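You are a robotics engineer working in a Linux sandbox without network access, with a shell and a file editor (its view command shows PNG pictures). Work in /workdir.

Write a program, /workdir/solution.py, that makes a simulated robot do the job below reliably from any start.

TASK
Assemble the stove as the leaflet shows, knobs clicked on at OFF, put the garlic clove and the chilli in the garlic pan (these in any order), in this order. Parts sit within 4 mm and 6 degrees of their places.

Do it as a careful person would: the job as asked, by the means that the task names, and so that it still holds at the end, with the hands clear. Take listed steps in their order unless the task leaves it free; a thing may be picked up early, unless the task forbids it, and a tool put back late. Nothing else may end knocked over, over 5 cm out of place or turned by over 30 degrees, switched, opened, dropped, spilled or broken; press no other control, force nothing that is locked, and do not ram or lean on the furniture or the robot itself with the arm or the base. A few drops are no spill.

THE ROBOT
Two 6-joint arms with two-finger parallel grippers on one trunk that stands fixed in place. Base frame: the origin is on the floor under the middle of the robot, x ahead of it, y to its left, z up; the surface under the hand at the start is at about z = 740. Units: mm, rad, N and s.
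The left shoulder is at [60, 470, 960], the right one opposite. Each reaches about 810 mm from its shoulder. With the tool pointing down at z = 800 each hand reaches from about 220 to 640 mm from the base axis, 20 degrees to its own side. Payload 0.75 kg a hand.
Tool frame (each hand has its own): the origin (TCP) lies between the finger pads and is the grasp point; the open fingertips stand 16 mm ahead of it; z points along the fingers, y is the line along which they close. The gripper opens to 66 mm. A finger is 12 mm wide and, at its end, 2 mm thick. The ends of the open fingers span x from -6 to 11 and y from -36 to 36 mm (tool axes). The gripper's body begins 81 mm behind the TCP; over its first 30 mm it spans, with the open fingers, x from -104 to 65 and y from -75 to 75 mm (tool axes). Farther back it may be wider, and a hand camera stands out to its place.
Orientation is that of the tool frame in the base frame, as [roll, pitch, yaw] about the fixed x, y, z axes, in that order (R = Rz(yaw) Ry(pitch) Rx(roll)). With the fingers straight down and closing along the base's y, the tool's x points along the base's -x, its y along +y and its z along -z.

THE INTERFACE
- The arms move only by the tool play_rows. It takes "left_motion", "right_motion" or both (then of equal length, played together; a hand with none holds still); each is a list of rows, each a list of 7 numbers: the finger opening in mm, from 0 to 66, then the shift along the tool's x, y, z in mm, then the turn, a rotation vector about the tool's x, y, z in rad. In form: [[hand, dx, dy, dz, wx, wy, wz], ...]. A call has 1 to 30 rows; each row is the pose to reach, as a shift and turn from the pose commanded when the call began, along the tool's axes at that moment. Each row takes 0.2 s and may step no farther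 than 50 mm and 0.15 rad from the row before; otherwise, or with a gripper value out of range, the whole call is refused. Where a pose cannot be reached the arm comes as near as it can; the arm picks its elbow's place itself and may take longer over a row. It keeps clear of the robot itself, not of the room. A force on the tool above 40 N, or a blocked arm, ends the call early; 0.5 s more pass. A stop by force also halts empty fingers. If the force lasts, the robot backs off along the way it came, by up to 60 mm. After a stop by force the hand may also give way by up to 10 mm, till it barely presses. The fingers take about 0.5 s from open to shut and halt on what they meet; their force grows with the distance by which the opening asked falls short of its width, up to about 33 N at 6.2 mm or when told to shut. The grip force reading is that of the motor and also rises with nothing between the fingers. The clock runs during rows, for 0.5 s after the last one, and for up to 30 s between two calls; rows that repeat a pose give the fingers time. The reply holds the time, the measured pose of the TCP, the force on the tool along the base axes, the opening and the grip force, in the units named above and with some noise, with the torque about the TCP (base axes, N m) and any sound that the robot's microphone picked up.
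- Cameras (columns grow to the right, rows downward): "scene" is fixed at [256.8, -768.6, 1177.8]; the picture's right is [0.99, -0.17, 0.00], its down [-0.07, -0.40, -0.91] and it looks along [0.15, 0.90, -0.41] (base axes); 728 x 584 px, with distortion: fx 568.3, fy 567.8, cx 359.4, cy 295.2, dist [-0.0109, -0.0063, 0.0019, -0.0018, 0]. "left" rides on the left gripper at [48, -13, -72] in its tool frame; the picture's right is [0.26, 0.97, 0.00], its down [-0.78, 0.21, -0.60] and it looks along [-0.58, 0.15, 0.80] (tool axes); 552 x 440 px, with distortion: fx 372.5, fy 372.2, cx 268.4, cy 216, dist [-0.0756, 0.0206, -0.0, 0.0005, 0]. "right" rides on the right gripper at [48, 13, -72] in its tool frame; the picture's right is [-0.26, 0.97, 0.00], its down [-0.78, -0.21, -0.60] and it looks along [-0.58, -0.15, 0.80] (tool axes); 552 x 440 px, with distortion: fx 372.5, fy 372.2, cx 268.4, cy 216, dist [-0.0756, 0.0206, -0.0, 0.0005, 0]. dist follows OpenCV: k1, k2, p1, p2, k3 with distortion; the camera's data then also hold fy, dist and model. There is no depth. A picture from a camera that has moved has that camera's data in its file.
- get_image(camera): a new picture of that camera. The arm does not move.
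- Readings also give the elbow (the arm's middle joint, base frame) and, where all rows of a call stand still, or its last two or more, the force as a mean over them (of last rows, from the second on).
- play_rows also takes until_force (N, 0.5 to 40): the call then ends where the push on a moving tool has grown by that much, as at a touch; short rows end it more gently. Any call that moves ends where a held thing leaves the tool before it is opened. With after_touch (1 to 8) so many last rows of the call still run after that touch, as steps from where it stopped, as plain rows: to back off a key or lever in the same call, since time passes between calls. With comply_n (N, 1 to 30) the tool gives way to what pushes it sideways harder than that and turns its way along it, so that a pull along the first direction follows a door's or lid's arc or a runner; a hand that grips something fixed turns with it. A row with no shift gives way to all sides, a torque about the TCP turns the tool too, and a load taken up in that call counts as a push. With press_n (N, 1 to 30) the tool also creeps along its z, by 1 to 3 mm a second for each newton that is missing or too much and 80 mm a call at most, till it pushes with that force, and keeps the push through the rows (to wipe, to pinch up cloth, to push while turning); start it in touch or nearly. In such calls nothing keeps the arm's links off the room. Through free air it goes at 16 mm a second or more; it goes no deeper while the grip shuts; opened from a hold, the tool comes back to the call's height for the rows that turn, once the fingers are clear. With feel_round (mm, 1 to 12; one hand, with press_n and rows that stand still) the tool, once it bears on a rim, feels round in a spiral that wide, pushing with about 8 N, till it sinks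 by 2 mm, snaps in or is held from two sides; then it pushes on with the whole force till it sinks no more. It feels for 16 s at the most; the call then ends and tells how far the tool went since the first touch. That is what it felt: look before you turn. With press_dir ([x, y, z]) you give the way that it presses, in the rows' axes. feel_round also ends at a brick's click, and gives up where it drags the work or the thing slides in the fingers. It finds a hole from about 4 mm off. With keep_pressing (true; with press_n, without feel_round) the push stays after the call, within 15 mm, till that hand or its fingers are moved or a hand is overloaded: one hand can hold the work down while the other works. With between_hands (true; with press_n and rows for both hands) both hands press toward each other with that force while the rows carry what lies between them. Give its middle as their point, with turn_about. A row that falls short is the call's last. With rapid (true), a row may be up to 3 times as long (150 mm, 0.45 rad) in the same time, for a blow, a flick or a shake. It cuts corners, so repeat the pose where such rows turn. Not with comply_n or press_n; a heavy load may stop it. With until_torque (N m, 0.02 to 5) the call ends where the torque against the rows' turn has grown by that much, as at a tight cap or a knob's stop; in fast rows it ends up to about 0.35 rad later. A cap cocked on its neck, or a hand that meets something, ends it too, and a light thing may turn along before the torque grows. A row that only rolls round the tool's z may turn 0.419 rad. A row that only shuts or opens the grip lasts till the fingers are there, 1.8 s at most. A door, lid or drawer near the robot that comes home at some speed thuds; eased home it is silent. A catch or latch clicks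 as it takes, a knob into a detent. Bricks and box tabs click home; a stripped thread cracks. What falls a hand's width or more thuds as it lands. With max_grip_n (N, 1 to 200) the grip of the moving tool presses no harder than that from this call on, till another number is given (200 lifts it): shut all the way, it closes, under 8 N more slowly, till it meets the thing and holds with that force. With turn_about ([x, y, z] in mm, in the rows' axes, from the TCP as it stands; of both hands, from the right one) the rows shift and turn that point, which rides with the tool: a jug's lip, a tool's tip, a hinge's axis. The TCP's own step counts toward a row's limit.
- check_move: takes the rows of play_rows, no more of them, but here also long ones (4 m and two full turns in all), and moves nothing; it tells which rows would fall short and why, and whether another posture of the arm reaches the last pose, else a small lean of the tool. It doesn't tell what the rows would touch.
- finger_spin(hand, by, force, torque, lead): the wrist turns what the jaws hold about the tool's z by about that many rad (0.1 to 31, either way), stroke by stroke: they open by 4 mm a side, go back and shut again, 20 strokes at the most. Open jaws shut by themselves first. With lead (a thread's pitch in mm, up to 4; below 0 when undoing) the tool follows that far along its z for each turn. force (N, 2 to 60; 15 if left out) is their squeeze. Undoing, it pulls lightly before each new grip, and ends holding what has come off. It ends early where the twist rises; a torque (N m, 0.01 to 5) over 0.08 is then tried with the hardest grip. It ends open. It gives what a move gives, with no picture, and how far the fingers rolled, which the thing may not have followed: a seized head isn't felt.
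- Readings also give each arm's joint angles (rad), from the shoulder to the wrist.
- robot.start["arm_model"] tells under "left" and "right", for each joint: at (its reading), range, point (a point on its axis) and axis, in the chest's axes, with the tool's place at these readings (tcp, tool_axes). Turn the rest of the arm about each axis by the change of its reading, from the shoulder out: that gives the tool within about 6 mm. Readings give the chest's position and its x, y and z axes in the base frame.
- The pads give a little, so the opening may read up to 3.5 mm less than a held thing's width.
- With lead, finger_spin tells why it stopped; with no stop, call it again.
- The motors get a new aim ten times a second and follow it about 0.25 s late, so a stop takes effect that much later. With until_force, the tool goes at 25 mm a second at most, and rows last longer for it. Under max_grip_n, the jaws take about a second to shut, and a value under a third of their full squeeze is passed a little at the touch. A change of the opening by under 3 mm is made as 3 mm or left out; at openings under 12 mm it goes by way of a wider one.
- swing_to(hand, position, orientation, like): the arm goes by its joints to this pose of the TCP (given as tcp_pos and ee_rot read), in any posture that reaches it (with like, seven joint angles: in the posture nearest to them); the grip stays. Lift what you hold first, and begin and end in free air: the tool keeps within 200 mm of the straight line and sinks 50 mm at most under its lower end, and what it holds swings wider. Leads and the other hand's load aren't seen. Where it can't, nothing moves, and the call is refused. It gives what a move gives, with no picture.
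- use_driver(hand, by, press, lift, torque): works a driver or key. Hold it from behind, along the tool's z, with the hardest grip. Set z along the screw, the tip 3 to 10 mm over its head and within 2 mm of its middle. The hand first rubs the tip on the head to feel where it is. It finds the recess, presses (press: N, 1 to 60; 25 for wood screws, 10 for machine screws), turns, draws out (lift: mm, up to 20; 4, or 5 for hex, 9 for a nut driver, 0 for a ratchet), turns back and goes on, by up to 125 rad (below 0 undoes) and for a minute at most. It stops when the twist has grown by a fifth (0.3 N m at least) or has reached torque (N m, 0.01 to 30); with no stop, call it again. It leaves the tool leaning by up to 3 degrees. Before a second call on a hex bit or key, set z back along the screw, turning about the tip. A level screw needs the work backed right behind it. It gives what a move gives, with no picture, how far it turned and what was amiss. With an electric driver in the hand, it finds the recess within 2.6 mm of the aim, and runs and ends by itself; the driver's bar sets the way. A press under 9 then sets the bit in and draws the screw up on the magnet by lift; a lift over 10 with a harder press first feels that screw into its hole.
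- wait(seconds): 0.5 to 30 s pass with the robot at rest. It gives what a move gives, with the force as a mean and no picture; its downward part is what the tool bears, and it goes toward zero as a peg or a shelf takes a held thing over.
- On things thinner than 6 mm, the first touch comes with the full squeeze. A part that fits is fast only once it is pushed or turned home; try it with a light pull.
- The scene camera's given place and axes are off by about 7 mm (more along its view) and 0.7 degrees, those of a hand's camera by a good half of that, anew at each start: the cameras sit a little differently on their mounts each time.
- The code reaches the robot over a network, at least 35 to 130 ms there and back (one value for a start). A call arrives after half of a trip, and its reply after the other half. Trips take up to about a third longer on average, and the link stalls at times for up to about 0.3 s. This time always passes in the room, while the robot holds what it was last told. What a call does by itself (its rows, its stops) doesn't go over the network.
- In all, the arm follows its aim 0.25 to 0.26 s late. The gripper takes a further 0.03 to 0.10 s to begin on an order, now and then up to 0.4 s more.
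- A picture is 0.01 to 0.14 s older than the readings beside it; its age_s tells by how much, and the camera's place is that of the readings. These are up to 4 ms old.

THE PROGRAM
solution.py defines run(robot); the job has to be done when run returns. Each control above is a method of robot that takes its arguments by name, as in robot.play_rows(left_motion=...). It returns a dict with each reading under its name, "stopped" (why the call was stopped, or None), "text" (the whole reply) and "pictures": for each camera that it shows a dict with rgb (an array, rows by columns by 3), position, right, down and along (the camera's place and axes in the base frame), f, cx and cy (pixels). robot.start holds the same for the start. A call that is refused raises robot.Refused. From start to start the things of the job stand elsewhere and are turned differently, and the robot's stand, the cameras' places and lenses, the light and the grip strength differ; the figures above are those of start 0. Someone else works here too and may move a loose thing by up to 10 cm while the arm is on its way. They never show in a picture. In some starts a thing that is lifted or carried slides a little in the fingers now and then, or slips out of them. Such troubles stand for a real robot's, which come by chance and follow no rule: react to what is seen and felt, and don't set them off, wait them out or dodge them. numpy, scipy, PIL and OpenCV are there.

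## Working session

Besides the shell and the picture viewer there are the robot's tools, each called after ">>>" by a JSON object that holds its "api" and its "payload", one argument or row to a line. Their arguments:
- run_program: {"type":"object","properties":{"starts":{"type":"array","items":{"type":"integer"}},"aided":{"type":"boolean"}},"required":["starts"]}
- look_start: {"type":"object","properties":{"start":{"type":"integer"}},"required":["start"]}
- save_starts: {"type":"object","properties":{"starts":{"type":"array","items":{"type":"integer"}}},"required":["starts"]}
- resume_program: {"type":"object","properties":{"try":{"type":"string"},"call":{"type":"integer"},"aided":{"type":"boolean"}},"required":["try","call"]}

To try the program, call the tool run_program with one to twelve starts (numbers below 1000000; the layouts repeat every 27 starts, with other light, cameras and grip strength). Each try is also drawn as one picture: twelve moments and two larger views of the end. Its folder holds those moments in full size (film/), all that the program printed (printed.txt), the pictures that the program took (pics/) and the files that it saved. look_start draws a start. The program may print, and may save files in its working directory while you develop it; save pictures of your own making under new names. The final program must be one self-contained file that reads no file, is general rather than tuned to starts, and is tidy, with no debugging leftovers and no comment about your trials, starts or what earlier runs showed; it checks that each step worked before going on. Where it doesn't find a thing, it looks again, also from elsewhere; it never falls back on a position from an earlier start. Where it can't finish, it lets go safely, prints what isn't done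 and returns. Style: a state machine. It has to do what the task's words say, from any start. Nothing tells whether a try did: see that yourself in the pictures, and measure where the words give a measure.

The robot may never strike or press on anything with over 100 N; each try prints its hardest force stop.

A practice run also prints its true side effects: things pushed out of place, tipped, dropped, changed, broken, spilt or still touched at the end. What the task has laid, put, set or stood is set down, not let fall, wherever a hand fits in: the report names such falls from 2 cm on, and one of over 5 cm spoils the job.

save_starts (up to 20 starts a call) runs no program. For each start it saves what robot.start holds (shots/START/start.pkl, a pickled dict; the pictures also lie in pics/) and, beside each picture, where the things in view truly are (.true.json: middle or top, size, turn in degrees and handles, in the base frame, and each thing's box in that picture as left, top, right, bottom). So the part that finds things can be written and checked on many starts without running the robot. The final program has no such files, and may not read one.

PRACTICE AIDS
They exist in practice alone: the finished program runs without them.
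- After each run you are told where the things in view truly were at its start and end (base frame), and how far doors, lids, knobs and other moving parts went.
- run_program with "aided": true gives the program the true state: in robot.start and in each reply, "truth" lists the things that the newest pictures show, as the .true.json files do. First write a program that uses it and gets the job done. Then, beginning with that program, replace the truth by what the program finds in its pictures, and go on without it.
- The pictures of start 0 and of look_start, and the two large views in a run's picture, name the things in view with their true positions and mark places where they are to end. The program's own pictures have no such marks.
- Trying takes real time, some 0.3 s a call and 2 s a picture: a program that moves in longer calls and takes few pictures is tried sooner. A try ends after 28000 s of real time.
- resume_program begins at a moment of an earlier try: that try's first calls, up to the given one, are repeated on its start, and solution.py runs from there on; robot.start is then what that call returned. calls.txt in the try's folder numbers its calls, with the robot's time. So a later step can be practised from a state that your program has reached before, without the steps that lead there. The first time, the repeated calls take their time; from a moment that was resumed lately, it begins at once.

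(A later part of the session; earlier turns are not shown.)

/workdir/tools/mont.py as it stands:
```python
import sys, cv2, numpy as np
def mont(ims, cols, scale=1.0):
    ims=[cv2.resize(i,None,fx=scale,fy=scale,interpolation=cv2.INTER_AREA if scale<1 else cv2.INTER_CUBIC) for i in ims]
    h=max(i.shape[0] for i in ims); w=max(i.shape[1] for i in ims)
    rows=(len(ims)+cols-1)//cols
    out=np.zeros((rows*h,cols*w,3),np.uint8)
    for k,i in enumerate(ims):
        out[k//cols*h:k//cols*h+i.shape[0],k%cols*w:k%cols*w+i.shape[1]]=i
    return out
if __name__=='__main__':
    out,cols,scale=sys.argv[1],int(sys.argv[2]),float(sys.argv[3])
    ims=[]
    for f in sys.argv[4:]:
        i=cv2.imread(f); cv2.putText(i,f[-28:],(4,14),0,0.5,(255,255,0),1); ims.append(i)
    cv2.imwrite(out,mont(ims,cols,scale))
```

```bash
cd /workdir; cat dev/log.py dev/trace.py dev/stats.py dev/part.py; cat tools/ev.py tools/rl.py tools/calls.py tools/marks.py tools/t43.py
```

```text
# ================= development harness
import pickle, time, traceback
np.set_printoptions(precision=1, suppress=True, linewidth=200)
LOG = []; OUT = open("out.txt", "w")
def note(*a): print(*a, file=OUT, flush=True)
class Proxy:
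    def __init__(s, robot): s.r = robot; s.start = robot.start; s.Refused = robot.Refused; s.n = 0; s.truth = robot.start.get("truth"); s.clock = 0
    def __getattr__(s, name):
        def call(**kw):
            s.n += 1
            o = getattr(s.r, name)(**kw); s.truth = o.get("truth") or s.truth; s.clock = o.get("clock", s.clock)
            LOG.append(dict(t="call", n=s.n, name=name, kw=kw, o={k: v for k, v in o.items() if k != "pictures"}))
            for p in o.get("pictures", {}).values(): p["n"] = s.n
            if o.get("stopped") or "press_n" in kw or "sound" in o.get("text", "") or "out of reach" in o.get("text", ""):
                note("  #%d" % s.n, name, "STOP" if o.get("stopped") else "", [l[:230] for l in o["text"].split("\n") if "out of" in l or not l.startswith(("left", "right", "chest", "clock", "truth", "stops so"))])
            return o
        return call
_view = Arm.view
def _logged_view(self, picture, joints):
    v = _view(self, picture, joints); v.n = picture.get("n", 0)
    LOG.append(dict(t="view", n=v.n, side=self.side, pose=v.pose, mount=self.calibration.mount, width=self.width, joints=joints, foot=self.calibration.foot))
    return v
Arm.view = _logged_view
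def dev(main, robot):
    global ROBOT
    ROBOT = Proxy(robot); t0 = time.process_time()
    try: main(ROBOT)
    except Exception: note(traceback.format_exc()); print("CRASH", traceback.format_exc()[-300:])
    finally: note("cpu", round(time.process_time() - t0)); pickle.dump(LOG, open("log.pkl", "wb"))
def P(T, ref=None):
    p = T[:3, 3] - (ref[:3, 3] if ref is not None else 0); t = np.degrees(T[:2, 2])
    return "(%.1f %.1f %.1f|%.1f %.1f %.0f)" % (*p, *t, np.degrees(wrap(heading(T) - (heading(ref) if ref is not None else 0))))
STOVE_T = []
def true_of(thing):
    out = []
    for t in ROBOT.truth or []:
        if t["name"] == "table stove body" and not STOVE_T: STOVE_T.append(upright(*t["centre"][:2], 0, np.radians(t["yaw"] + 90)))
    for t in ROBOT.truth or []:
        if STOVE_T and t["name"] == ("pan" if thing.kind is PAN else thing.kind.name):
            p = apply(inverse(STOVE_T[0]), t.get("centre", t.get("top"))); out.append((np.linalg.norm(p - thing.pose[:3, 3]), "T(%.0f %.0f %.0f|%s %.0f)" % (*p, t.get("tilt", ""), t["yaw"] - np.degrees(heading(STOVE_T[0])))))
    return min(out)[1] if out else ""
def wrapm(name, after):
    f = getattr(Job, name)
    def g(self, *a, **k):
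        n = ROBOT.n + 1
        try: r = f(self, *a, **k)
        except (Stopped, ROBOT.Refused) as e: note("#%d" % ROBOT.n, name, "EXC", repr(e)[:200]); raise
        after(self, n, r, *a); return r
    setattr(Job, name, g)
def snap(self, tag, thing=None):
    LOG.append(dict(t="mark", n=ROBOT.n, tag=tag, kind=thing.kind.name if thing else None, pose=thing.pose.copy() if thing else None, held=self.held))
SNAPS = {}
def _plan(self, n, r):
    m = self.move
    if r is State.APPROACH: note("#%d t=%.0f PLAN %s try %d %s cost %.1f tilt %.0f from %s to %s" % (ROBOT.n, ROBOT.clock, self.step.name, self.step.tries, m.arm.side, m.cost, np.degrees(lean(self.step.thing.pose @ m.grasp @ DOWN)), P(self.step.thing.pose), P(m.goal)))
    else: note("#%d PLAN ->" % ROBOT.n, r, self.step and self.step.name)
wrapm("plan", _plan)
wrapm("survey", lambda s, n, r: note("SURVEY", [k.name for k in s.missing()], "; ".join("%s %.2f%s %s" % (t.kind.name, t.merit, "" if t.headed else "?", P(t.pose)) for t in s.scene.things)))
wrapm("calibrate", lambda s, n, r: [note("CAL", a.side, a.calibration.errors[:6] * 1e3, a.calibration.errors[18:21], P(inverse(a.calibration.foot))) for a in s.arms])
def _look(s, n, v):
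    [e for e in LOG if e["t"] == "view"][-1].update(pose=v.pose); s._d = "d%s" % (s.arm.pose[:3, 3] - s.arm.calibration.tool(s.arm.joints)[:3, 3]); true_of(Thing(BOWL, np.eye(4)))
wrapm("look", _look)
_near = Kind.near
def near(self, view, frame, pose, spread, *a):
    r = _near(self, view, frame, pose, spread, *a); LOG.append(dict(t="near", n=view.n, kind=self.name, frame=frame, pose=pose, spread=spread, out=r.pose, merit=r.merit)); SNAPS["m"] = r.merit; return r
Kind.near = near
def _track(s, n, r, view, thing, *a):
    note("   #%d track" % ROBOT.n, s._d, "%.2f%s %s was %s" % (r.merit, "" if r.headed else "?", P(r.pose), P(thing.pose, r.pose)) if r else "NONE %.2f " % SNAPS["m"] + P(thing.pose), true_of(thing)); snap(s, "track", r or thing)
wrapm("track", _track)
wrapm("sight_load", lambda s, n, r: (note("   #%d load" % ROBOT.n, s._d, "%.2f" % SNAPS["m"], "" if SNAPS["m"] > SURE else "UNSEEN", "slid", P(s.move.grasp @ s.held), "at", P(s.load().pose), true_of(s.step.thing), "w", s.arm.width), snap(s, "load", s.step.thing)))
wrapm("grasp", lambda s, n, r: note("   #%d grasp" % ROBOT.n, r.name, "w", s.arm.width, s.arm.reply[s.arm.side + "_grasp_force"], P(s.move.grasp @ s.held) if s.held is not None else "MISSED"))
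wrapm("bring", lambda s, n, r, h, *a: note("     #%d bring %.0f:" % (ROBOT.n, h), P(s.arm.pose @ s.resting(), s.move.goal), s.arm.reply[s.arm.side + "_contact_force"]))
wrapm("push", lambda s, n, r, h, *a: note("     #%d push %.0f:" % (ROBOT.n, h), P(s.arm.pose @ s.resting(), s.move.goal), s.arm.reply[s.arm.side + "_contact_force"]))
wrapm("check", lambda s, n, r: note("   CHECK", "done" if s.step.done else "FAILED " + r.name, "%.2f" % s.step.misfit(s.step.thing)))
for _n in ("seek", "recover", "review", "centre", "try_again"): wrapm(_n, lambda s, n, r, _n=_n: note("#%d" % n, _n.upper(), r.name, s.step and s.step.thing and P(s.step.thing.pose)))
for _n in ("travel",): wrapm(_n, lambda *a: None)
_follow = Arm.follow
def follow(self, poses, free=True, **k):
    r = _follow(self, poses, free, **k); miss = self.pose[:3, 3] - poses[-1][:3, 3]
    force = self.calibration.foot[:3, :3] @ self.reply[self.side + "_contact_force"]
    LOG.append(dict(t="follow", n=ROBOT.n, free=free, ok=r, miss=miss, force=force))
    if not r: note("  #%d blocked" % ROBOT.n, miss, force)
    return r
Arm.follow = follow
def main(robot):
    job = Job(robot); tweak(job); job.run()
def tweak(job): pass
def run(robot): dev(main, robot)
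def truths(kind):
    return [(apply(inverse(STOVE_T[0]), t.get("centre", t.get("top"))), t) for t in ROBOT.truth or [] if t["name"] == kind.name]
_seek = Job.seek
def seek(self):
    step = self.step; lost = step.thing; others = [t.pose[:3, 3] for t in self.scene.things if t.kind is step.kind and t is not lost]
    ts = [(p, t) for p, t in truths(step.kind) if all(np.linalg.norm((p - o)[:2]) > 12 for o in others)]
    for p, t in ts[:1]:
        note("LOST", step.kind.name, P(lost.pose), "truly", p, "tilt", t.get("tilt"), "yaw", t["yaw"])
        if not getattr(step, "shot", 0) == step.tries - 1 or step.tries == 1:
            for swing in (0, 1.0):
                if self.look_at(p, 230, swing): LOG.append(dict(t="fallen", n=ROBOT.n, kind=step.kind.name, p=p, truth=t))
        step.shot = step.tries
    r = _seek(self)
    step.seeks = getattr(step, "seeks", 0) + 1
    if step.thing is None or step.seeks > 2: note("SKIP", step.name); step.done = True
    return r
Job.seek = seek
Job.review = lambda self: State.FINISH
MOST_TRIES = 4
def _missing(self):
    kinds = [step.kind for step in leaflet()]
    known = [thing.kind for thing in self.scene.things if thing.headed]
    return [kind for kind in dict.fromkeys(kinds) if known.count(kind) < kinds.count(kind)]
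Job.missing = _missing
def tweak(job): job.steps = [job.steps[k] for k in STEPS]
STEPS = [7, 11, 12, 13]
"""Non-routine events of a run: ev.py 18 [starts]"""
import sys,glob,re
n=int(sys.argv[1]); only=[int(a) for a in sys.argv[2:]]
for d in sorted(glob.glob(f'/workdir/runs/{n:03d}_start*'),key=lambda d:int(d.split('start')[1])):
    st=int(d.split('start')[1])
    if only and st not in only: continue
    print('==',st); last=''; shown=''
    for l in open(d+'/out.txt'):
        l=l.rstrip()
        m=re.search(r'PLAN (.*) try (\d+) (\w+) cost (\S+) tilt (\d+)',l)
        if m: last='[%s t%s %s %s]'%(m.group(1).replace('burner ','').replace('drip ','')[:26],m.group(2),m.group(3)[0],m.group(5)); continue
        if re.search(r'STOP|LOST|SKIP|FAILED|SEEK|RECOVER|TRY_AG|MISSED|NONE|blocked|Trace|Error|out of|push 10|REVIEW|-> State|RIGHT|FALL|STOVE|heard: th',l) and 'State.REVIEW' not in l and 'EXC' not in l:
            l=re.sub(r'the commanded pose is now the measured one|stopped |play_rows |State\.','',l).strip()
            print(' ',last if last!=shown else '   ',l[:150]); shown=last
from core import *
import json
from lg import rdir
class Run:
    def __init__(s,name):
        s.dir=rdir(name); s.log=pickle.load(open(s.dir+'/log.pkl','rb')); s.start=int(s.dir.split('start')[1])
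        s.calls={e['n']:e for e in s.log if e['t']=='call'}
        s.views={}
        for e in s.log:
            if e['t']=='view': s.views[(e['n'],e['side'])]=e
        from lay import truth
        s.t0=truth(s.start%27); b=s.t0['table stove body'][0]; s.S=upright(b[0],b[1],0,np.radians(b[3]+90))
    def pic(s,n,side):
        if n==0: f=f'{s.dir}/pics/000_{side}'
        else:
            fs=sorted((x for x in glob.glob(s.dir+'/pics/*.png') if not x.split('/')[-1].startswith('000_')),key=lambda x:int(x.split('/')[-1].split('_')[0])); ns=[k for k in sorted(s.calls) if s.calls[k]['name']=='get_image']
            f=fs[ns.index(n)][:-4]; assert f.endswith(side)
        p=json.load(open(f+'.json')); p['rgb']=cv2.imread(f+'.png')[...,::-1].copy(); return p
    def view(s,n,side=None):
        side=side or s.calls[n]['kw']['camera']; e=s.views[(n,side)]; tool=e['pose']@inverse(e['mount'])
        v=View(s.pic(n,side),e['pose']).without(apply(tool,h) for h in finger_pair(FINGER_HULL,e['width'])); v.tool=tool; v.e=e; v.n=n; return v
    def truth(s,n=None):
        out=[]
        for t in s.calls[n]['o'].get('truth',[]):
            if 'centre' in t: out.append((t['name'],apply(inverse(s.S),t['centre']),np.radians(t['yaw'])-heading(s.S),t))
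        return out
def label(im,t):
    im=np.ascontiguousarray(im); cv2.putText(im,str(t),(4,14),0,0.5,(0,0,0),3); cv2.putText(im,str(t),(4,14),0,0.5,(255,255,0),1); return im
class Fake:
    def __init__(s,st): s.start=pickle.load(open(f'/workdir/shots/{st%27}/start.pkl','rb'))
def recal(r,side,verbose=False):
    a=Arm(Fake(r.start),side); ks=[k for k,s in sorted(r.views) if s==side and not r.views[(k,s)].get('tag')]
    if side=='left': ks=ks[:10]
    shots=[(r.pic(k,side),r.views[(k,side)]['joints']) for k in ks]
    a.calibration.origin=r.views[(ks[-1],side)]['foot']; a.calibration.adopt(a.calibration.errors); n=calibrate(a,shots); a.ks=ks; a.shots=shots
    return a
def survey(name):
    import os
    r=Run(name); f=f'/workdir/view/cal_{name}.pkl'
    if not os.path.exists(f): pickle.dump({s:(lambda c:(c.origin,c.errors))(recal(r,s).calibration) for s in ('left','right')},open(f,'wb'))
    C=pickle.load(open(f,'rb')); out=[]
    for (n,side),e in sorted(r.views.items()):
        if e.get('tag'):
            a=Arm(Fake(r.start),side); a.calibration.origin=C[side][0]; a.calibration.adopt(C[side][1]); v=a.view(r.pic(n,side),e['joints']); v.n=n; v.side=side; out.append(v)
    return r,out
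def tr(r):
    return [(k,apply(inverse(r.S),p[:3]),np.radians(p[3])-heading(r.S)) for k,l in r.t0.items() for p in l]
from rl import *
r=Run(sys.argv[1]); a,b=int(sys.argv[2]),int(sys.argv[3])
for n in range(a,b+1):
    if n not in r.calls: continue
    c=r.calls[n]; o=c['o']; kw=c['kw']
    side='left' if 'left_motion' in kw or kw.get('hand')=='left' or kw.get('camera')=='left' else 'right'
    rows=kw.get(side+'_motion')
    opt={k:v for k,v in kw.items() if 'motion' not in k and k not in('position','orientation')}
    s=f"#{n} {c['name']} {side[0]} {opt if opt else ''}"
    if rows: s+=f" rows {len(rows)} last {np.round(rows[-1],2).tolist()}"
    if side+'_tcp_pos' in o: s+=f"\n     t {o['clock']} tcp {o[side+'_tcp_pos']} F {o[side+'_contact_force']} T {o[side+'_ft_torque']} w {o[side+'_gripper_width']} g {o[side+'_grasp_force']}"
    print(s)
from rl import *
def kind(name): return next(k for k in globals().values() if isinstance(k,Kind) and k.name==name)
if __name__=='__main__':
    r=Run(sys.argv[1]); ns=[int(a) for a in sys.argv[2:]]
    ims=[]
    for e in r.log:
        if e['t']=='mark' and e['n'] in ns:
            ns.remove(e['n']); v=r.view(e['n']); ims.append(label(overlay(v,kind(e['kind']).edges,e['pose'],flip=False),f"{e['n']} {e['tag']}"))
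    for n in ns:
        v=r.view(n); ims.append(label(v.rgb[...,::-1].astype(np.uint8),n))
    c=2 if len(ims)<=4 else 3
    while len(ims)%c: ims.append(np.zeros_like(ims[0]))
    im=np.vstack([np.hstack(ims[i:i+c]) for i in range(0,len(ims),c)])
    cv2.imwrite('/workdir/view/m.png',im)
from rl import *
r=Run(sys.argv[1]); name=sys.argv[2]; last=None
for n in sorted(r.calls):
    if n<int(sys.argv[3]) or n>int(sys.argv[4]): continue
    ts=[t for t in r.calls[n]['o'].get('truth',[]) or [] if t['name']==name]
    s=['%s y%s t%s %s'%(apply(inverse(r.S),t.get('centre',t.get('top'))).round(0),t['yaw'],t.get('tilt'),t.get('foot_top_z')) for t in ts]
    if s and s!=last: print(n,s); last=s
```

```bash
cd /workdir; for s in 1 3; do echo == $s; grep -v "^CAL\|^SURVEY" runs/018_start$s/out.txt | awk '/large burner head/{exit} {print}' | cut -c1-210; done
```

```text
== 1
#77 t=204 PLAN drip bowl in the large well try 1 right cost 3.6 tilt 47 from (70.9 -352.9 743.7|-0.1 -0.0 -0) to (-122.0 -203.0 810.0|0.0 0.0 120)
   #81 track d[0. 0. 0.] 0.96 (69.5 -352.3 744.8|-0.3 -0.1 -0) was (1.3 -0.6 -1.1|-0.1 -0.0 0) T(72 -353 757|0 -86)
   #84 grasp CARRY w 10.1 33.2 (0.1 -0.1 0.0|0.0 0.0 -0)
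   #89 load d[0. 0. 0.] 0.45 UNSEEN slid (-2.0 -2.8 -8.8|7.1 2.2 -2) at (-116.1 -200.6 829.8|-5.6 4.5 118) T(-110 -201 835|14 33) w 7.3
     #94 bring 7: (0.1 -0.1 7.0|-0.1 0.0 0) [1.1, 1.2, 3.5]
     #95 bring 4: (-0.2 0.3 3.2|-0.2 -0.3 0) [-0.9, -2.3, 4.9]
     #96 bring 0: (-0.3 0.7 0.9|-0.4 -0.2 0) [-2.8, -3.1, 6.0]
     #97 bring -3: (-0.9 0.7 -0.5|-0.4 -0.4 0) [1.1, 0.9, 6.2]
#99 t=256 PLAN drip bowl in the large well try 2 left cost 2.5 tilt 44 from (-122.9 -202.3 810.0|0.0 0.0 120) to (35.0 130.0 792.2|0.0 0.0 150)
   #103 track d[-0.1 -0.2  0.1] 0.92 (-117.5 -199.0 810.8|-0.1 0.4 120) was (-5.4 -3.4 -0.8|0.0 0.0 -0) T(-116 -200 823|0 31)
   #110 grasp CARRY w 10.1 33.3 (1.5 1.1 -0.2|-0.2 -0.3 -0)
   #114 load d[-0.1 -0.8 -0.3] 0.92  slid (9.8 -5.4 -18.3|-7.7 13.7 -2) at (29.4 139.8 822.1|-0.3 -16.0 148) T(29 136 835|17 55) w 7.3
     #116 bring 33: (0.3 -0.0 33.8|0.1 0.1 0) [-2.7, 0.6, 2.9]
   #117 load d[-0.1 -0.8 -0.3] 0.82  slid (9.3 -4.2 -15.5|-6.5 11.7 -2) at (34.4 136.2 810.4|0.7 -13.2 151) T(34 133 823|14 59) w 7.3
     #120 bring 30: (0.3 0.5 30.0|0.1 0.0 -0) [2.0, 0.2, 0.8]
     #121 bring 16: (1.2 -0.0 17.4|-0.3 0.2 0) [1.6, 1.0, 4.5]
     #122 bring 14: (0.9 0.1 14.1|-0.1 0.3 0) [-1.6, -0.9, 4.5]
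   #126 track d[ 0.  -0.2 -0. ] 0.91 (35.0 131.3 793.1|0.2 -0.2 150) was (0.9 -1.1 -0.9|0.0 0.0 -0) T(34 132 805|0 60)
   CHECK done 0.57
#126 t=302 PLAN drip bowl in the small well try 1 right cost 3.1 tilt 47 from (241.7 -342.1 743.1|0.0 -0.1 0) to (35.0 -130.0 792.2|0.0 0.0 90)
   #130 track d[0. 0. 0.] 0.94 (240.9 -342.5 744.3|-0.2 0.0 -0) was (0.9 0.4 -1.3|0.0 -0.1 0) T(243 -341 757|0 -86)
   #137 grasp CARRY w 10.8 33.1 (-0.2 1.2 0.6|-0.2 -0.1 -0)
   #142 load d[0. 0. 0.] 0.40 UNSEEN slid (-3.0 3.3 -8.5|7.4 -0.4 2) at (31.9 -135.0 832.8|0.1 7.5 92) T(32 -142 824|27 2) w 7.7
     #147 bring 33: (3.2 -2.1 33.3|0.1 0.1 -0) [-12.1, -19.4, 5.9]
   #148 load d[0. 0. 0.] 0.33 UNSEEN slid (-3.0 3.3 -8.5|7.4 -0.4 2) at (36.0 -134.7 815.9|0.2 7.5 91) T(35 -139 819|19 4) w 7.0
     #153 bring 30: (4.1 -1.4 30.9|-0.2 -0.1 -1) [-6.2, -17.3, 7.0]
     #154 bring 16: (3.8 -1.5 16.6|0.0 0.2 -1) [-6.4, -19.1, 10.4]
     #155 bring 14: (4.0 -0.8 16.2|-0.0 -0.2 -1) [-5.8, -16.7, 11.7]
   #160 track d[0. 0. 0.] NONE 0.51 (39.0 -130.8 792.2|0.0 0.0 89) T(37 -137 813|10 4)
   #162 track d[0. 0. 0.] 0.83 (34.7 -138.6 798.9|2.1 9.5 90) was (4.3 7.8 -6.7|0.0 0.0 -0) T(37 -137 813|10 4)
   #164 track d[0. 0. 0.] 0.95 (34.9 -138.5 800.3|2.0 9.8 90) was (-0.1 -0.1 -1.4|2.1 9.5 -0) T(37 -137 813|10 4)
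   CHECK FAILED CENTRE 3.89
#165 CENTRE CHECK (35.0 -130.0 792.2|0.0 0.0 0)
   #177 track d[0. 0. 0.] 0.84 (33.4 -133.1 795.1|1.3 5.4 -0) was (1.6 3.1 -2.9|0.0 0.0 0) T(34 -132 811|6 0)
   #179 track d[0. 0. 0.] 0.88 (32.8 -133.0 798.0|2.9 5.3 -0) was (0.6 -0.1 -2.9|1.3 5.4 0) T(34 -132 811|6 0)
   CHECK FAILED CENTRE 1.63
#180 CENTRE CHECK (35.0 -130.0 792.2|0.0 0.0 0)
   #192 track d[0. 0. 0.] 0.80 (33.1 -133.0 796.7|2.3 5.6 -0) was (1.9 3.0 -4.5|0.0 0.0 0) T(34 -132 811|6 0)
   #194 track d[0. 0. 0.] 0.90 (32.7 -133.0 798.0|2.9 5.4 -0) was (0.4 0.0 -1.3|2.3 5.6 0) T(34 -132 811|6 0)
   CHECK FAILED CENTRE 1.65
  #200 play_rows STOP ['stopped in row 2 (left hand): the force on the tool passed its limit at 40 N (the readings are from after the stop); the commanded pose is now the measured one']
#195 CENTRE CHECK (35.0 -130.0 792.2|0.0 0.0 0)
   #205 track d[0. 0. 0.] 0.87 (33.1 -133.1 796.3|2.1 5.4 -0) was (1.9 3.1 -4.1|0.0 0.0 0) T(34 -132 811|6 0)
   #207 track d[0. 0. 0.] 0.93 (32.7 -133.1 797.9|2.8 5.4 -0) was (0.5 0.0 -1.6|2.1 5.4 0) T(34 -132 811|6 0)
   CHECK FAILED CENTRE 1.69
#208 CENTRE CHECK (35.0 -130.0 792.2|0.0 0.0 0)
   #215 track d[0. 0. 0.] 0.86 (35.1 -133.8 796.9|0.8 5.6 -0) was (-0.1 3.8 -4.7|0.0 0.0 0) T(35 -132 810|5 0)
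   #217 track d[0. 0. 0.] 0.95 (33.7 -132.8 797.7|2.0 5.0 -0) was (1.3 -1.0 -0.8|0.8 5.6 0) T(35 -132 810|5 0)
   CHECK FAILED CENTRE 1.53
#218 CENTRE CHECK (35.0 -130.0 792.2|0.0 0.0 0)
   #226 track d[0. 0. 0.] 0.88 (35.9 -132.8 794.2|-0.1 4.3 0) was (-0.9 2.8 -2.0|0.0 0.0 -0) T(36 -132 810|4 1)
   #228 track d[0. 0. 0.] 0.88 (35.1 -132.2 797.0|1.3 4.4 -0) was (0.7 -0.6 -2.8|-0.1 4.3 0) T(36 -132 810|4 1)
   CHECK FAILED CENTRE 1.15
#229 CENTRE CHECK (35.0 -130.0 792.2|0.0 0.0 0)
   #241 track d[0. 0. 0.] 0.87 (35.4 -132.0 796.1|1.0 4.2 -0) was (-0.4 2.0 -3.9|0.0 0.0 0) T(36 -131 810|4 0)
   #243 track d[0. 0. 0.] 0.90 (35.2 -132.2 797.2|1.5 4.3 -0) was (0.2 0.1 -1.1|1.0 4.2 0) T(36 -131 810|4 0)
   CHECK FAILED CENTRE 1.31
#244 CENTRE CHECK (35.0 -130.0 792.2|0.0 0.0 0)
   #253 track d[0. 0. 0.] 0.87 (36.1 -131.8 796.6|0.8 4.3 -0) was (-1.1 1.8 -4.4|0.0 0.0 0) T(37 -131 810|4 0)
   #255 track d[0. 0. 0.] 0.87 (35.9 -132.0 797.2|0.9 4.1 -0) was (0.1 0.2 -0.6|0.8 4.3 0) T(37 -131 810|4 0)
   CHECK FAILED CENTRE 1.38
#256 CENTRE CHECK (35.0 -130.0 792.2|0.0 0.0 0)
   #267 track d[0. 0. 0.] 0.87 (35.5 -132.1 796.4|1.2 4.3 -0) was (-0.5 2.1 -4.2|0.0 0.0 0) T(36 -131 810|4 -1)
   #269 track d[0. 0. 0.] 0.90 (35.3 -131.7 797.0|1.7 5.0 -0) was (0.2 -0.4 -0.5|1.2 4.3 0) T(36 -131 810|4 -1)
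   CHECK FAILED CENTRE 1.32
  #275 play_rows STOP ['stopped in row 2 (left hand): the force on the tool passed its limit at 40 N (the readings are from after the stop); the commanded pose is now the measured one']
#270 CENTRE CHECK (35.0 -130.0 792.2|0.0 0.0 0)
   #279 track d[0. 0. 0.] 0.91 (37.8 -123.5 793.0|0.3 0.2 -0) was (-2.8 -6.5 -0.8|0.0 0.0 0) T(39 -124 805|0 8)
   #281 track d[0. 0. 0.] 0.87 (37.6 -123.7 793.1|-0.2 0.5 0) was (0.1 0.2 -0.1|0.3 0.2 -0) T(39 -124 805|0 8)
   CHECK FAILED CENTRE 3.16
#282 CENTRE FINISH (37.7 -123.6 793.1|-0.2 0.5 0)
cpu 75
== 3
#85 t=231 PLAN drip bowl in the large well try 1 right cost 3.2 tilt 44 from (41.9 -372.5 743.2|-0.1 -0.0 -0) to (-122.0 -203.0 810.0|0.0 0.0 60)
   #88 track d[0. 0. 0.] 0.95 (41.4 -373.6 745.0|-0.2 -0.4 -0) was (0.5 1.1 -1.7|-0.1 -0.0 0) T(42 -374 757|0 -90)
   #91 grasp CARRY w 10.2 32.9 (0.8 -0.1 -0.2|-0.2 -0.2 -0)
   #95 load d[-0.2  0.1  0.2] 0.86  slid (-0.7 -5.9 -14.5|4.3 11.1 -1) at (-117.5 -206.6 821.8|-7.9 8.9 59) T(-119 -204 834|12 -31) w 8.2
     #98 bring 7: (0.7 0.4 7.6|-0.1 -0.1 -0) [3.0, 3.2, 1.0]
     #99 bring 4: (0.6 -0.4 4.0|-0.0 0.1 -0) [-1.0, -2.6, 5.3]
     #100 bring 0: (0.9 0.1 2.8|0.5 -0.2 -0) [-3.8, -5.2, 5.3]
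#102 t=269 PLAN drip bowl in the large well try 2 left cost 2.3 tilt 44 from (-121.1 -202.9 810.0|0.0 0.0 60) to (35.0 130.0 792.2|0.0 0.0 120)
   #105 track d[-0.2  0.1 -0.3] 0.95 (-121.2 -200.7 810.6|0.3 0.2 60) was (0.2 -2.2 -0.6|0.0 0.0 -0) T(-120 -201 823|0 -32)
   #111 grasp CARRY w 10.2 33.0 (0.0 0.8 -0.4|0.2 -0.2 0)
   #115 load d[-0.1 -0.7 -0.4] 0.51 UNSEEN slid (3.7 -1.3 -11.4|-7.7 4.4 0) at (34.0 133.7 829.5|0.3 -9.5 120) T(36 140 829|22 28) w 6.6
     #120 bring 33: (0.2 3.5 32.7|-0.2 -0.1 0) [-4.0, 5.9, 3.2]
   #121 load d[-0.1 -0.6 -0.4] 0.74  slid (8.7 -6.3 -17.6|-13.9 6.8 2) at (36.9 144.7 808.5|1.1 -15.7 123) T(36 141 821|16 29) w 6.9
  #123 blocked [0.7 7.4 0.2] [-3.7 11.   5.2]
#123 bring EXC Stopped()
#124 TRY_AGAIN CARRY (36.9 144.7 808.5|1.1 -15.7 123)
#124 RECOVER CARRY (36.9 144.7 808.5|1.1 -15.7 123)
   #126 load d[ 0.  -0.8 -0.4] 0.84  slid (11.2 -8.5 -20.4|-16.8 8.4 3) at (35.2 133.1 821.1|-0.5 -19.2 122) T(35 129 833|20 27) w 6.6
     #131 bring 33: (-0.6 -0.7 33.5|0.2 0.2 -0) [-3.4, -1.8, 2.8]
   #132 load d[-0.  -0.5 -0.6] 0.88  slid (8.3 -6.7 -14.4|-12.4 5.7 2) at (34.3 136.6 811.1|0.1 -13.6 121) T(34 134 824|14 28) w 7.3
     #133 bring 30: (0.3 0.3 30.3|0.4 0.0 0) [0.2, 1.3, 4.7]
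     #134 bring 16: (1.2 0.7 16.8|0.0 -0.2 0) [1.1, 1.5, 4.5]
     #135 bring 14: (1.2 0.7 12.9|0.0 -0.1 0) [0.7, 1.7, 4.5]
   #139 track d[-0.2  0.2 -0. ] 0.92 (34.7 132.1 793.0|0.2 -0.2 120) was (1.5 -1.4 -0.8|0.0 0.0 0) T(34 132 805|0 29)
   #141 track d[-0.3  0.2  0. ] 0.88 (34.7 131.9 793.3|0.0 0.5 120) was (0.0 0.2 -0.3|0.2 -0.2 -0) T(34 132 805|0 29)
   CHECK done 0.93
#141 t=332 PLAN drip bowl in the small well try 1 right cost 3.1 tilt 47 from (214.2 -373.2 743.0|-0.3 0.1 0) to (35.0 -130.0 792.2|0.0 0.0 90)
   #145 track d[0. 0. 0.] 0.90 (211.3 -373.7 744.9|-0.1 -0.0 0) was (2.9 0.5 -1.9|-0.3 0.1 0) T(214 -373 757|0 -90)
   #148 grasp CARRY w 10.2 33.1 (0.5 0.7 -0.3|-0.0 -0.3 0)
   #153 load d[0. 0. 0.] 0.29 UNSEEN slid (-2.3 2.8 -9.2|7.4 -0.5 2) at (33.0 -134.0 831.5|-0.2 7.5 92) T(31 -140 828|23 -1) w 7.3
     #155 bring 33: (-0.1 -0.8 33.9|0.1 -0.1 0) [-4.1, -6.9, 4.8]
   #156 load d[0. 0. 0.] 0.44 UNSEEN slid (-2.3 2.8 -9.2|7.4 -0.5 2) at (33.3 -134.4 817.3|0.2 7.3 92) T(33 -140 821|18 -1) w 6.9
     #161 bring 30: (0.6 -1.8 27.8|-0.3 0.5 0) [-4.3, -8.6, 4.1]
     #162 bring 16: (0.9 -1.7 16.2|-0.4 0.3 0) [-6.2, -14.6, 7.7]
     #163 bring 14: (1.0 -1.2 15.4|-0.3 0.1 0) [-6.7, -14.2, 8.6]
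   #168 track d[-0.8  0.1 -0.4] 0.78 (32.7 -142.6 795.0|-2.0 4.8 90) was (3.3 11.3 -2.8|0.0 0.0 0) T(34 -141 811|7 -1)
   #170 track d[-0.8  0.6 -0.4] 0.87 (32.8 -142.5 798.7|1.3 6.1 90) was (-0.1 -0.0 -3.8|-2.0 4.8 0) T(34 -141 811|7 -1)
   CHECK FAILED CENTRE 5.79
#171 CENTRE CHECK (35.0 -130.0 792.2|0.0 0.0 0)
   #183 track d[-1.  -0.3 -0.4] 0.72 (33.1 -143.3 796.8|-0.2 0.4 0) was (1.9 13.3 -4.6|0.0 0.0 -0) T(34 -140 811|7 -1)
   #185 track d[-0.8  0.2 -0.4] 0.88 (32.6 -142.3 798.9|1.6 6.0 -0) was (0.5 -1.0 -2.0|-0.2 0.4 0) T(34 -140 811|7 -1)
   CHECK FAILED CENTRE 5.91
#186 CENTRE CHECK (35.0 -130.0 792.2|0.0 0.0 0)
   #197 track d[-1.  -0.4 -0.4] 0.69 (33.1 -143.2 796.7|-0.2 0.4 0) was (1.9 13.2 -4.5|0.0 0.0 -0) T(34 -140 811|7 -1)
   #199 track d[-0.7  0.  -0.3] 0.87 (32.8 -142.4 798.4|1.7 6.0 -0) was (0.3 -0.9 -1.6|-0.2 0.4 0) T(34 -140 811|7 -1)
   CHECK FAILED CENTRE 5.89
#200 CENTRE CHECK (35.0 -130.0 792.2|0.0 0.0 0)
   #208 track d[-0.9 -0.7 -0.2] 0.73 (31.1 -140.0 795.3|-0.1 0.2 0) was (3.9 10.0 -3.1|0.0 0.0 -0) T(32 -137 810|4 0)
   #210 track d[-0.6 -0.5 -0.2] 0.89 (31.0 -139.3 797.3|1.8 3.7 -0) was (0.1 -0.7 -1.9|-0.1 0.2 0) T(32 -137 810|4 0)
   CHECK FAILED CENTRE 4.75
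#211 CENTRE CHECK (35.0 -130.0 792.2|0.0 0.0 0)
   #223 track d[-1.  -0.8 -0.3] 0.97 (35.1 -131.6 793.3|-0.3 0.3 0) was (-0.1 1.6 -1.1|0.0 0.0 -0) T(35 -130 805|0 1)
   #225 track d[-0.5 -0.5 -0.2] 0.91 (34.8 -131.6 793.4|0.5 0.6 -0) was (0.2 0.0 -0.1|-0.3 0.3 0) T(35 -130 805|0 1)
   CHECK done 0.73
```

```bash
cd /workdir; cat tools/core.py; ls runs/018_start1 runs/018_start1/film | head -40
```

```text
import glob,pickle,sys
for _f in sorted(glob.glob('/workdir/src/[a-y]_*.py')): exec(compile(open(_f).read(),_f,'exec'))
np.set_printoptions(precision=2, suppress=True, linewidth=200)
sys.path.insert(0,'/workdir/tools')
from mont import mont
def given(pic):
    T=shift(*pic['position']); T[:3,:3]=Rotation.from_matrix(np.array([pic['right'],pic['down'],pic['along']]).T).as_matrix(); return T
def camT(c):
    T=shift(*c.p); T[:3,:3]=c.R; return T
def overlay(v,edges,T,size=None,pad=10,reach=2,flip=True):
    E=edges.at(T).seen_from(v.pose[:3,3]); px,n,seen,found=v.trace(E,reach); uv=v.project(E.points); good=(found>0)&(np.linalg.norm(px-uv,axis=1)<1.2)
    im=v.rgb[...,::-1].astype(np.uint8).copy(); im[v.clear<0.5]=im[v.clear<0.5]//2+np.uint8([50,0,0]); lo=np.zeros(2); k=1
    if size and seen.any():
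        lo=uv[seen].min(0)-pad; k=size/(uv[seen].max(0)+pad-lo).max()
        im=cv2.warpAffine(im,np.array([[k,0,-lo[0]*k],[0,k,-lo[1]*k]]),(size,size),flags=cv2.INTER_CUBIC)
    for p,g in zip((uv[seen]-lo)*k,good[seen]): cv2.circle(im,tuple(p.round().astype(int).tolist()),1,(0,255,0) if g else (255,0,255),-1)
    return np.ascontiguousarray(im[::-1,::-1]) if flip else im
runs/018_start1:
calls.txt
film
film.png
log.pkl
out.txt
pics
printed.txt
solution.py

runs/018_start1/film:
00_0s.png
01_24s.png
02_48s.png
03_86s.png
04_117s.png
05_159s.png
06_196s.png
07_253s.png
08_319s.png
09_401s.png
10_472s.png
11_560s.png
```

```bash
cd /workdir/tools; for s in 2 6 10; do echo == $s; python t43.py 18_$s "drip bowl" 80 900 | cut -c1-160 | tail -12;  python t43.py 18_$s "table stove body" 0 900 | cut -c1-160 | tail -5; grep -n "PLAN\|CHECK" ../runs/018_start$s/out.txt | sed -n 1,22p | cut -c1-110; done
```

```text
== 2
353 ['[  37. -141.  811.] y-22.0 t7 [785.0, 838.0]', '[ 35. 132. 805.] y12.0 t0 [792.0, 819.0]']
388 ['[  36. -141.  811.] y-22.0 t7 [785.0, 836.0]', '[ 35. 132. 805.] y12.0 t0 [792.0, 819.0]']
391 ['[  36. -141.  811.] y-22.0 t6 [785.0, 836.0]', '[ 35. 132. 805.] y12.0 t0 [792.0, 819.0]']
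392 ['[  36. -141.  812.] y-22.0 t8 [784.0, 839.0]', '[ 35. 132. 805.] y12.0 t0 [792.0, 819.0]']
393 ['[  36. -141.  812.] y-21.0 t8 [784.0, 839.0]', '[ 35. 132. 805.] y12.0 t0 [792.0, 819.0]']
394 ['[  37. -141.  811.] y-21.0 t7 [785.0, 838.0]', '[ 35. 132. 805.] y12.0 t0 [792.0, 819.0]']
395 ['[  36. -141.  811.] y-21.0 t7 [785.0, 836.0]', '[ 35. 132. 805.] y12.0 t0 [792.0, 819.0]']
396 ['[  36. -141.  811.] y-21.0 t7 [785.0, 837.0]', '[ 35. 132. 805.] y12.0 t0 [792.0, 819.0]']
398 ['[  36. -141.  811.] y-21.0 t6 [785.0, 836.0]', '[ 35. 132. 805.] y12.0 t0 [792.0, 819.0]']
399 ['[  36. -141.  811.] y-21.0 t6 [786.0, 836.0]', '[ 35. 132. 805.] y12.0 t0 [792.0, 819.0]']
400 ['[  36. -141.  811.] y-21.0 t6 [785.0, 836.0]', '[ 35. 132. 805.] y12.0 t0 [792.0, 819.0]']
401 ['[  36. -141.  811.] y-21.0 t7 [785.0, 836.0]', '[ 35. 132. 805.] y12.0 t0 [792.0, 819.0]']
1 ['[  0.   0. 780.] y-90.0 t0 [740.0, 821.0]']
4:#77 t=207 PLAN drip bowl in the large well try 1 right cost 3.1 tilt 44 from (46.6 -363.0 744.5|-0.4 -0.0 -0
12:#101 t=253 PLAN drip bowl in the large well try 2 left cost 2.4 tilt 44 from (-118.8 -204.1 810.0|0.0 0.0 4
23:   CHECK done 0.75
24:#130 t=304 PLAN drip bowl in the small well try 1 right cost 3.0 tilt 47 from (218.5 -362.2 744.5|-0.3 0.1 
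35:   CHECK FAILED CENTRE 5.89
36:#168 CENTRE CHECK (35.0 -130.0 792.2|0.0 0.0 0)
39:   CHECK FAILED CENTRE 4.92
40:#183 CENTRE CHECK (35.0 -130.0 792.2|0.0 0.0 0)
43:   CHECK FAILED CENTRE 4.93
44:#193 CENTRE CHECK (35.0 -130.0 792.2|0.0 0.0 0)
47:   CHECK FAILED CENTRE 4.89
48:#207 CENTRE CHECK (35.0 -130.0 792.2|0.0 0.0 0)
51:   CHECK FAILED CENTRE 1.04
52:#217 CENTRE CHECK (35.0 -130.0 792.2|0.0 0.0 0)
55:   CHECK done 0.79
56:#227 t=478 PLAN large burner head on its jet try 1 left cost 1.1 tilt 9 from (-81.4 -319.7 744.1|-0.2 -0.1 
70:   CHECK done 0.40
71:#254 t=522 PLAN small burner head on its jet try 1 right cost 1.9 tilt 26 from (258.8 -482.0 744.2|-0.2 -0.
85:   CHECK done 0.22
86:#282 t=588 PLAN large burner cap on its head try 1 right cost 1.2 tilt 0 from (23.6 -481.0 744.0|-0.2 -0.1 
94:#300 t=622 PLAN large burner cap on its head try 2 left cost 0.6 tilt 0 from (-101.2 -194.2 810.0|0.0 0.0 3
107:   CHECK done 0.33
== 6
355 ['[  35. -140.  811.] y-44.0 t5 [787.0, 834.0]', '[ 37. 128. 805.] y14.0 t0 [792.0, 819.0]']
357 ['[  35. -139.  810.] y-44.0 t5 [788.0, 832.0]', '[ 37. 128. 805.] y14.0 t0 [792.0, 819.0]']
359 ['[  35. -140.  810.] y-44.0 t5 [788.0, 832.0]', '[ 37. 128. 805.] y14.0 t0 [792.0, 819.0]']
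374 ['[  35. -139.  810.] y-44.0 t5 [788.0, 832.0]', '[ 37. 128. 805.] y14.0 t0 [792.0, 819.0]']
386 ['[  35. -140.  810.] y-44.0 t5 [788.0, 832.0]', '[ 37. 128. 805.] y14.0 t0 [792.0, 819.0]']
401 ['[  35. -139.  815.] y-45.0 t10 [783.0, 848.0]', '[ 37. 128. 805.] y14.0 t0 [792.0, 819.0]']
402 ['[  35. -140.  810.] y-46.0 t5 [788.0, 833.0]', '[ 37. 128. 805.] y14.0 t0 [792.0, 819.0]']
405 ['[  35. -140.  810.] y-46.0 t5 [788.0, 832.0]', '[ 37. 128. 805.] y14.0 t0 [792.0, 819.0]']
409 ['[  35. -140.  810.] y-46.0 t5 [788.0, 833.0]', '[ 37. 128. 805.] y14.0 t0 [792.0, 819.0]']
411 ['[  33. -139.  810.] y-47.0 t4 [789.0, 830.0]', '[ 37. 128. 805.] y14.0 t0 [792.0, 819.0]']
417 ['[  33. -139.  810.] y-48.0 t4 [789.0, 830.0]', '[ 37. 128. 805.] y14.0 t0 [792.0, 819.0]']
470 ['[  33. -138.  810.] y-48.0 t4 [789.0, 830.0]', '[ 37. 128. 805.] y14.0 t0 [792.0, 819.0]']
1 ['[  0.   0. 780.] y-89.0 t0 [740.0, 821.0]']
5:#85 t=234 PLAN drip bowl in the large well try 1 right cost 3.1 tilt 44 from (18.4 -375.5 742.6|-0.2 -0.1 -0
12:#109 t=280 PLAN drip bowl in the large well try 2 left cost 2.3 tilt 44 from (-120.8 -202.2 810.0|0.0 0.0 4
23:   CHECK done 0.81
24:#136 t=326 PLAN drip bowl in the small well try 1 right cost 2.9 tilt 44 from (189.1 -378.8 743.8|0.1 0.2 -
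39:   CHECK done 0.26
40:#170 t=389 PLAN large burner head on its jet try 1 left cost 1.3 tilt 8 from (-106.5 -329.0 743.7|-0.2 -0.1
54:   CHECK done 0.32
55:#196 t=430 PLAN small burner head on its jet try 1 right cost 2.4 tilt 33 from (227.8 -499.6 743.4|-0.1 0.0
69:   CHECK done 0.16
70:#229 t=504 PLAN large burner cap on its head try 1 right cost 1.2 tilt 0 from (-7.2 -493.5 743.8|-0.1 -0.0 
78:#252 t=545 PLAN large burner cap on its head try 2 left cost 0.5 tilt 0 from (-100.8 -193.2 810.0|0.0 0.0 3
89:   CHECK done 0.37
90:#276 t=584 PLAN small burner cap on its head try 1 right cost 2.2 tilt 33 from (-107.9 -408.9 744.5|-0.1 -0
101:   CHECK done 0.45
102:#307 t=646 PLAN pan support over the large burner try 1 left cost 0.5 tilt 0 from (-28.9 379.1 742.4|0.1 -
113:   CHECK done 0.41
114:#334 t=688 PLAN pan support over the small burner try 1 left cost 0.6 tilt 0 from (173.2 361.1 742.2|-0.0 
125:   CHECK FAILED PLAN 1.05
126:#364 t=737 PLAN pan support over the small burner try 2 left cost 0.6 tilt 2 from (34.0 -132.8 812.1|-0.3 
138:   CHECK FAILED PLAN 1.05
139:#391 t=781 PLAN pan support over the small burner try 3 left cost 0.7 tilt 1 from (34.1 -132.8 811.5|-0.2 
150:   CHECK done 0.39
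== 10
422 ['[  36. -145.  813.] y29.0 t12 [779.0, 847.0]', '[ 32. 132. 805.] y14.0 t0 [792.0, 819.0]']
452 ['[  35. -144.  813.] y28.0 t12 [779.0, 847.0]', '[ 32. 132. 805.] y14.0 t0 [792.0, 819.0]']
517 ['[  35. -144.  813.] y28.0 t11 [780.0, 846.0]', '[ 32. 132. 805.] y14.0 t0 [792.0, 819.0]']
529 ['[  35. -144.  813.] y28.0 t12 [779.0, 847.0]', '[ 32. 132. 805.] y14.0 t0 [792.0, 819.0]']
530 ['[  35. -143.  813.] y27.0 t11 [780.0, 846.0]', '[ 32. 132. 805.] y14.0 t0 [792.0, 819.0]']
531 ['[  35. -143.  813.] y28.0 t11 [781.0, 845.0]', '[ 32. 132. 805.] y14.0 t0 [792.0, 819.0]']
542 ['[  36. -143.  813.] y28.0 t11 [782.0, 844.0]', '[ 32. 132. 805.] y14.0 t0 [792.0, 819.0]']
543 ['[  36. -143.  813.] y28.0 t10 [782.0, 844.0]', '[ 32. 132. 805.] y14.0 t0 [792.0, 819.0]']
644 ['[  37. -139.  811.] y28.0 t7 [788.0, 835.0]', '[ 32. 132. 805.] y14.0 t0 [792.0, 819.0]']
645 ['[  37. -139.  811.] y28.0 t6 [789.0, 833.0]', '[ 32. 132. 805.] y14.0 t0 [792.0, 819.0]']
647 ['[  38. -137.  810.] y28.0 t5 [790.0, 831.0]', '[ 32. 132. 805.] y14.0 t0 [792.0, 819.0]']
899 ['[  38. -137.  810.] y28.0 t5 [790.0, 830.0]', '[ 32. 132. 805.] y14.0 t0 [792.0, 819.0]']
1 ['[  0.   0. 780.] y-91.0 t0 [740.0, 821.0]']
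228 ['[ -2.  -0. 780.] y-90.0 t0 [740.0, 821.0]']
309 ['[ -3.  -0. 780.] y-91.0 t0 [740.0, 821.0]']
530 ['[ -2.  -0. 780.] y-91.0 t0 [740.0, 821.0]']
6:#106 t=302 PLAN drip bowl in the large well try 1 right cost 3.2 tilt 44 from (6.3 -349.8 743.1|-0.3 -0.0 -0
14:#132 t=346 PLAN drip bowl in the large well try 2 left cost 2.3 tilt 44 from (-122.8 -202.1 810.0|0.0 0.0 3
25:   CHECK done 0.97
26:#160 t=390 PLAN drip bowl in the small well try 1 right cost 2.9 tilt 44 from (177.3 -348.0 744.2|-0.3 0.2 
37:   CHECK FAILED CENTRE 1.14
38:#190 CENTRE CHECK (35.0 -130.0 792.2|0.0 0.0 0)
40:   CHECK done 0.53
41:#202 t=467 PLAN large burner head on its jet try 1 left cost 0.7 tilt 0 from (-120.9 -306.1 743.8|-0.1 -0.1
57:   CHECK done 0.56
58:#234 t=511 PLAN small burner head on its jet try 1 right cost 2.3 tilt 26 from (219.5 -468.5 744.2|-0.3 -0.
66:#252 t=543 PLAN small burner head on its jet try 2 left cost 0.5 tilt 0 from (-101.9 -194.5 810.0|0.0 0.0 4
105:#319 t=665 PLAN small burner head on its jet try 3 left cost 0.5 tilt 0 from (-101.4 -196.4 810.1|0.0 0.0 
146:#376 t=787 PLAN small burner head on its jet try 4 left cost 0.5 tilt 0 from (-102.3 -193.4 810.2|0.0 0.0 
187:#432 t=904 PLAN small burner head on its jet try 5 left cost 0.5 tilt 0 from (-102.5 -192.1 810.2|0.0 0.0 
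228:#496 t=1031 PLAN small burner head on its jet try 6 left cost 0.5 tilt 0 from (-100.3 -190.4 810.0|0.0 0.0
264:   CHECK done 0.38
265:#548 t=1124 PLAN large burner cap on its head try 1 left cost 2.7 tilt 33 from (-16.0 -468.6 744.0|-0.1 -0
268:#556 SEEK PLAN (-9.0 -391.1 744.0|-0.0 0.2 0)
269:#557 t=1145 PLAN large burner cap on its head try 2 left cost 1.5 tilt 17 from (-9.0 -391.1 744.0|-0.0 0.2
281:   CHECK done 0.11
282:#584 t=1191 PLAN small burner cap on its head try 1 left cost 0.9 tilt 0 from (-120.1 -386.3 744.5|-0.1 -0
293:   CHECK done 0.39
```

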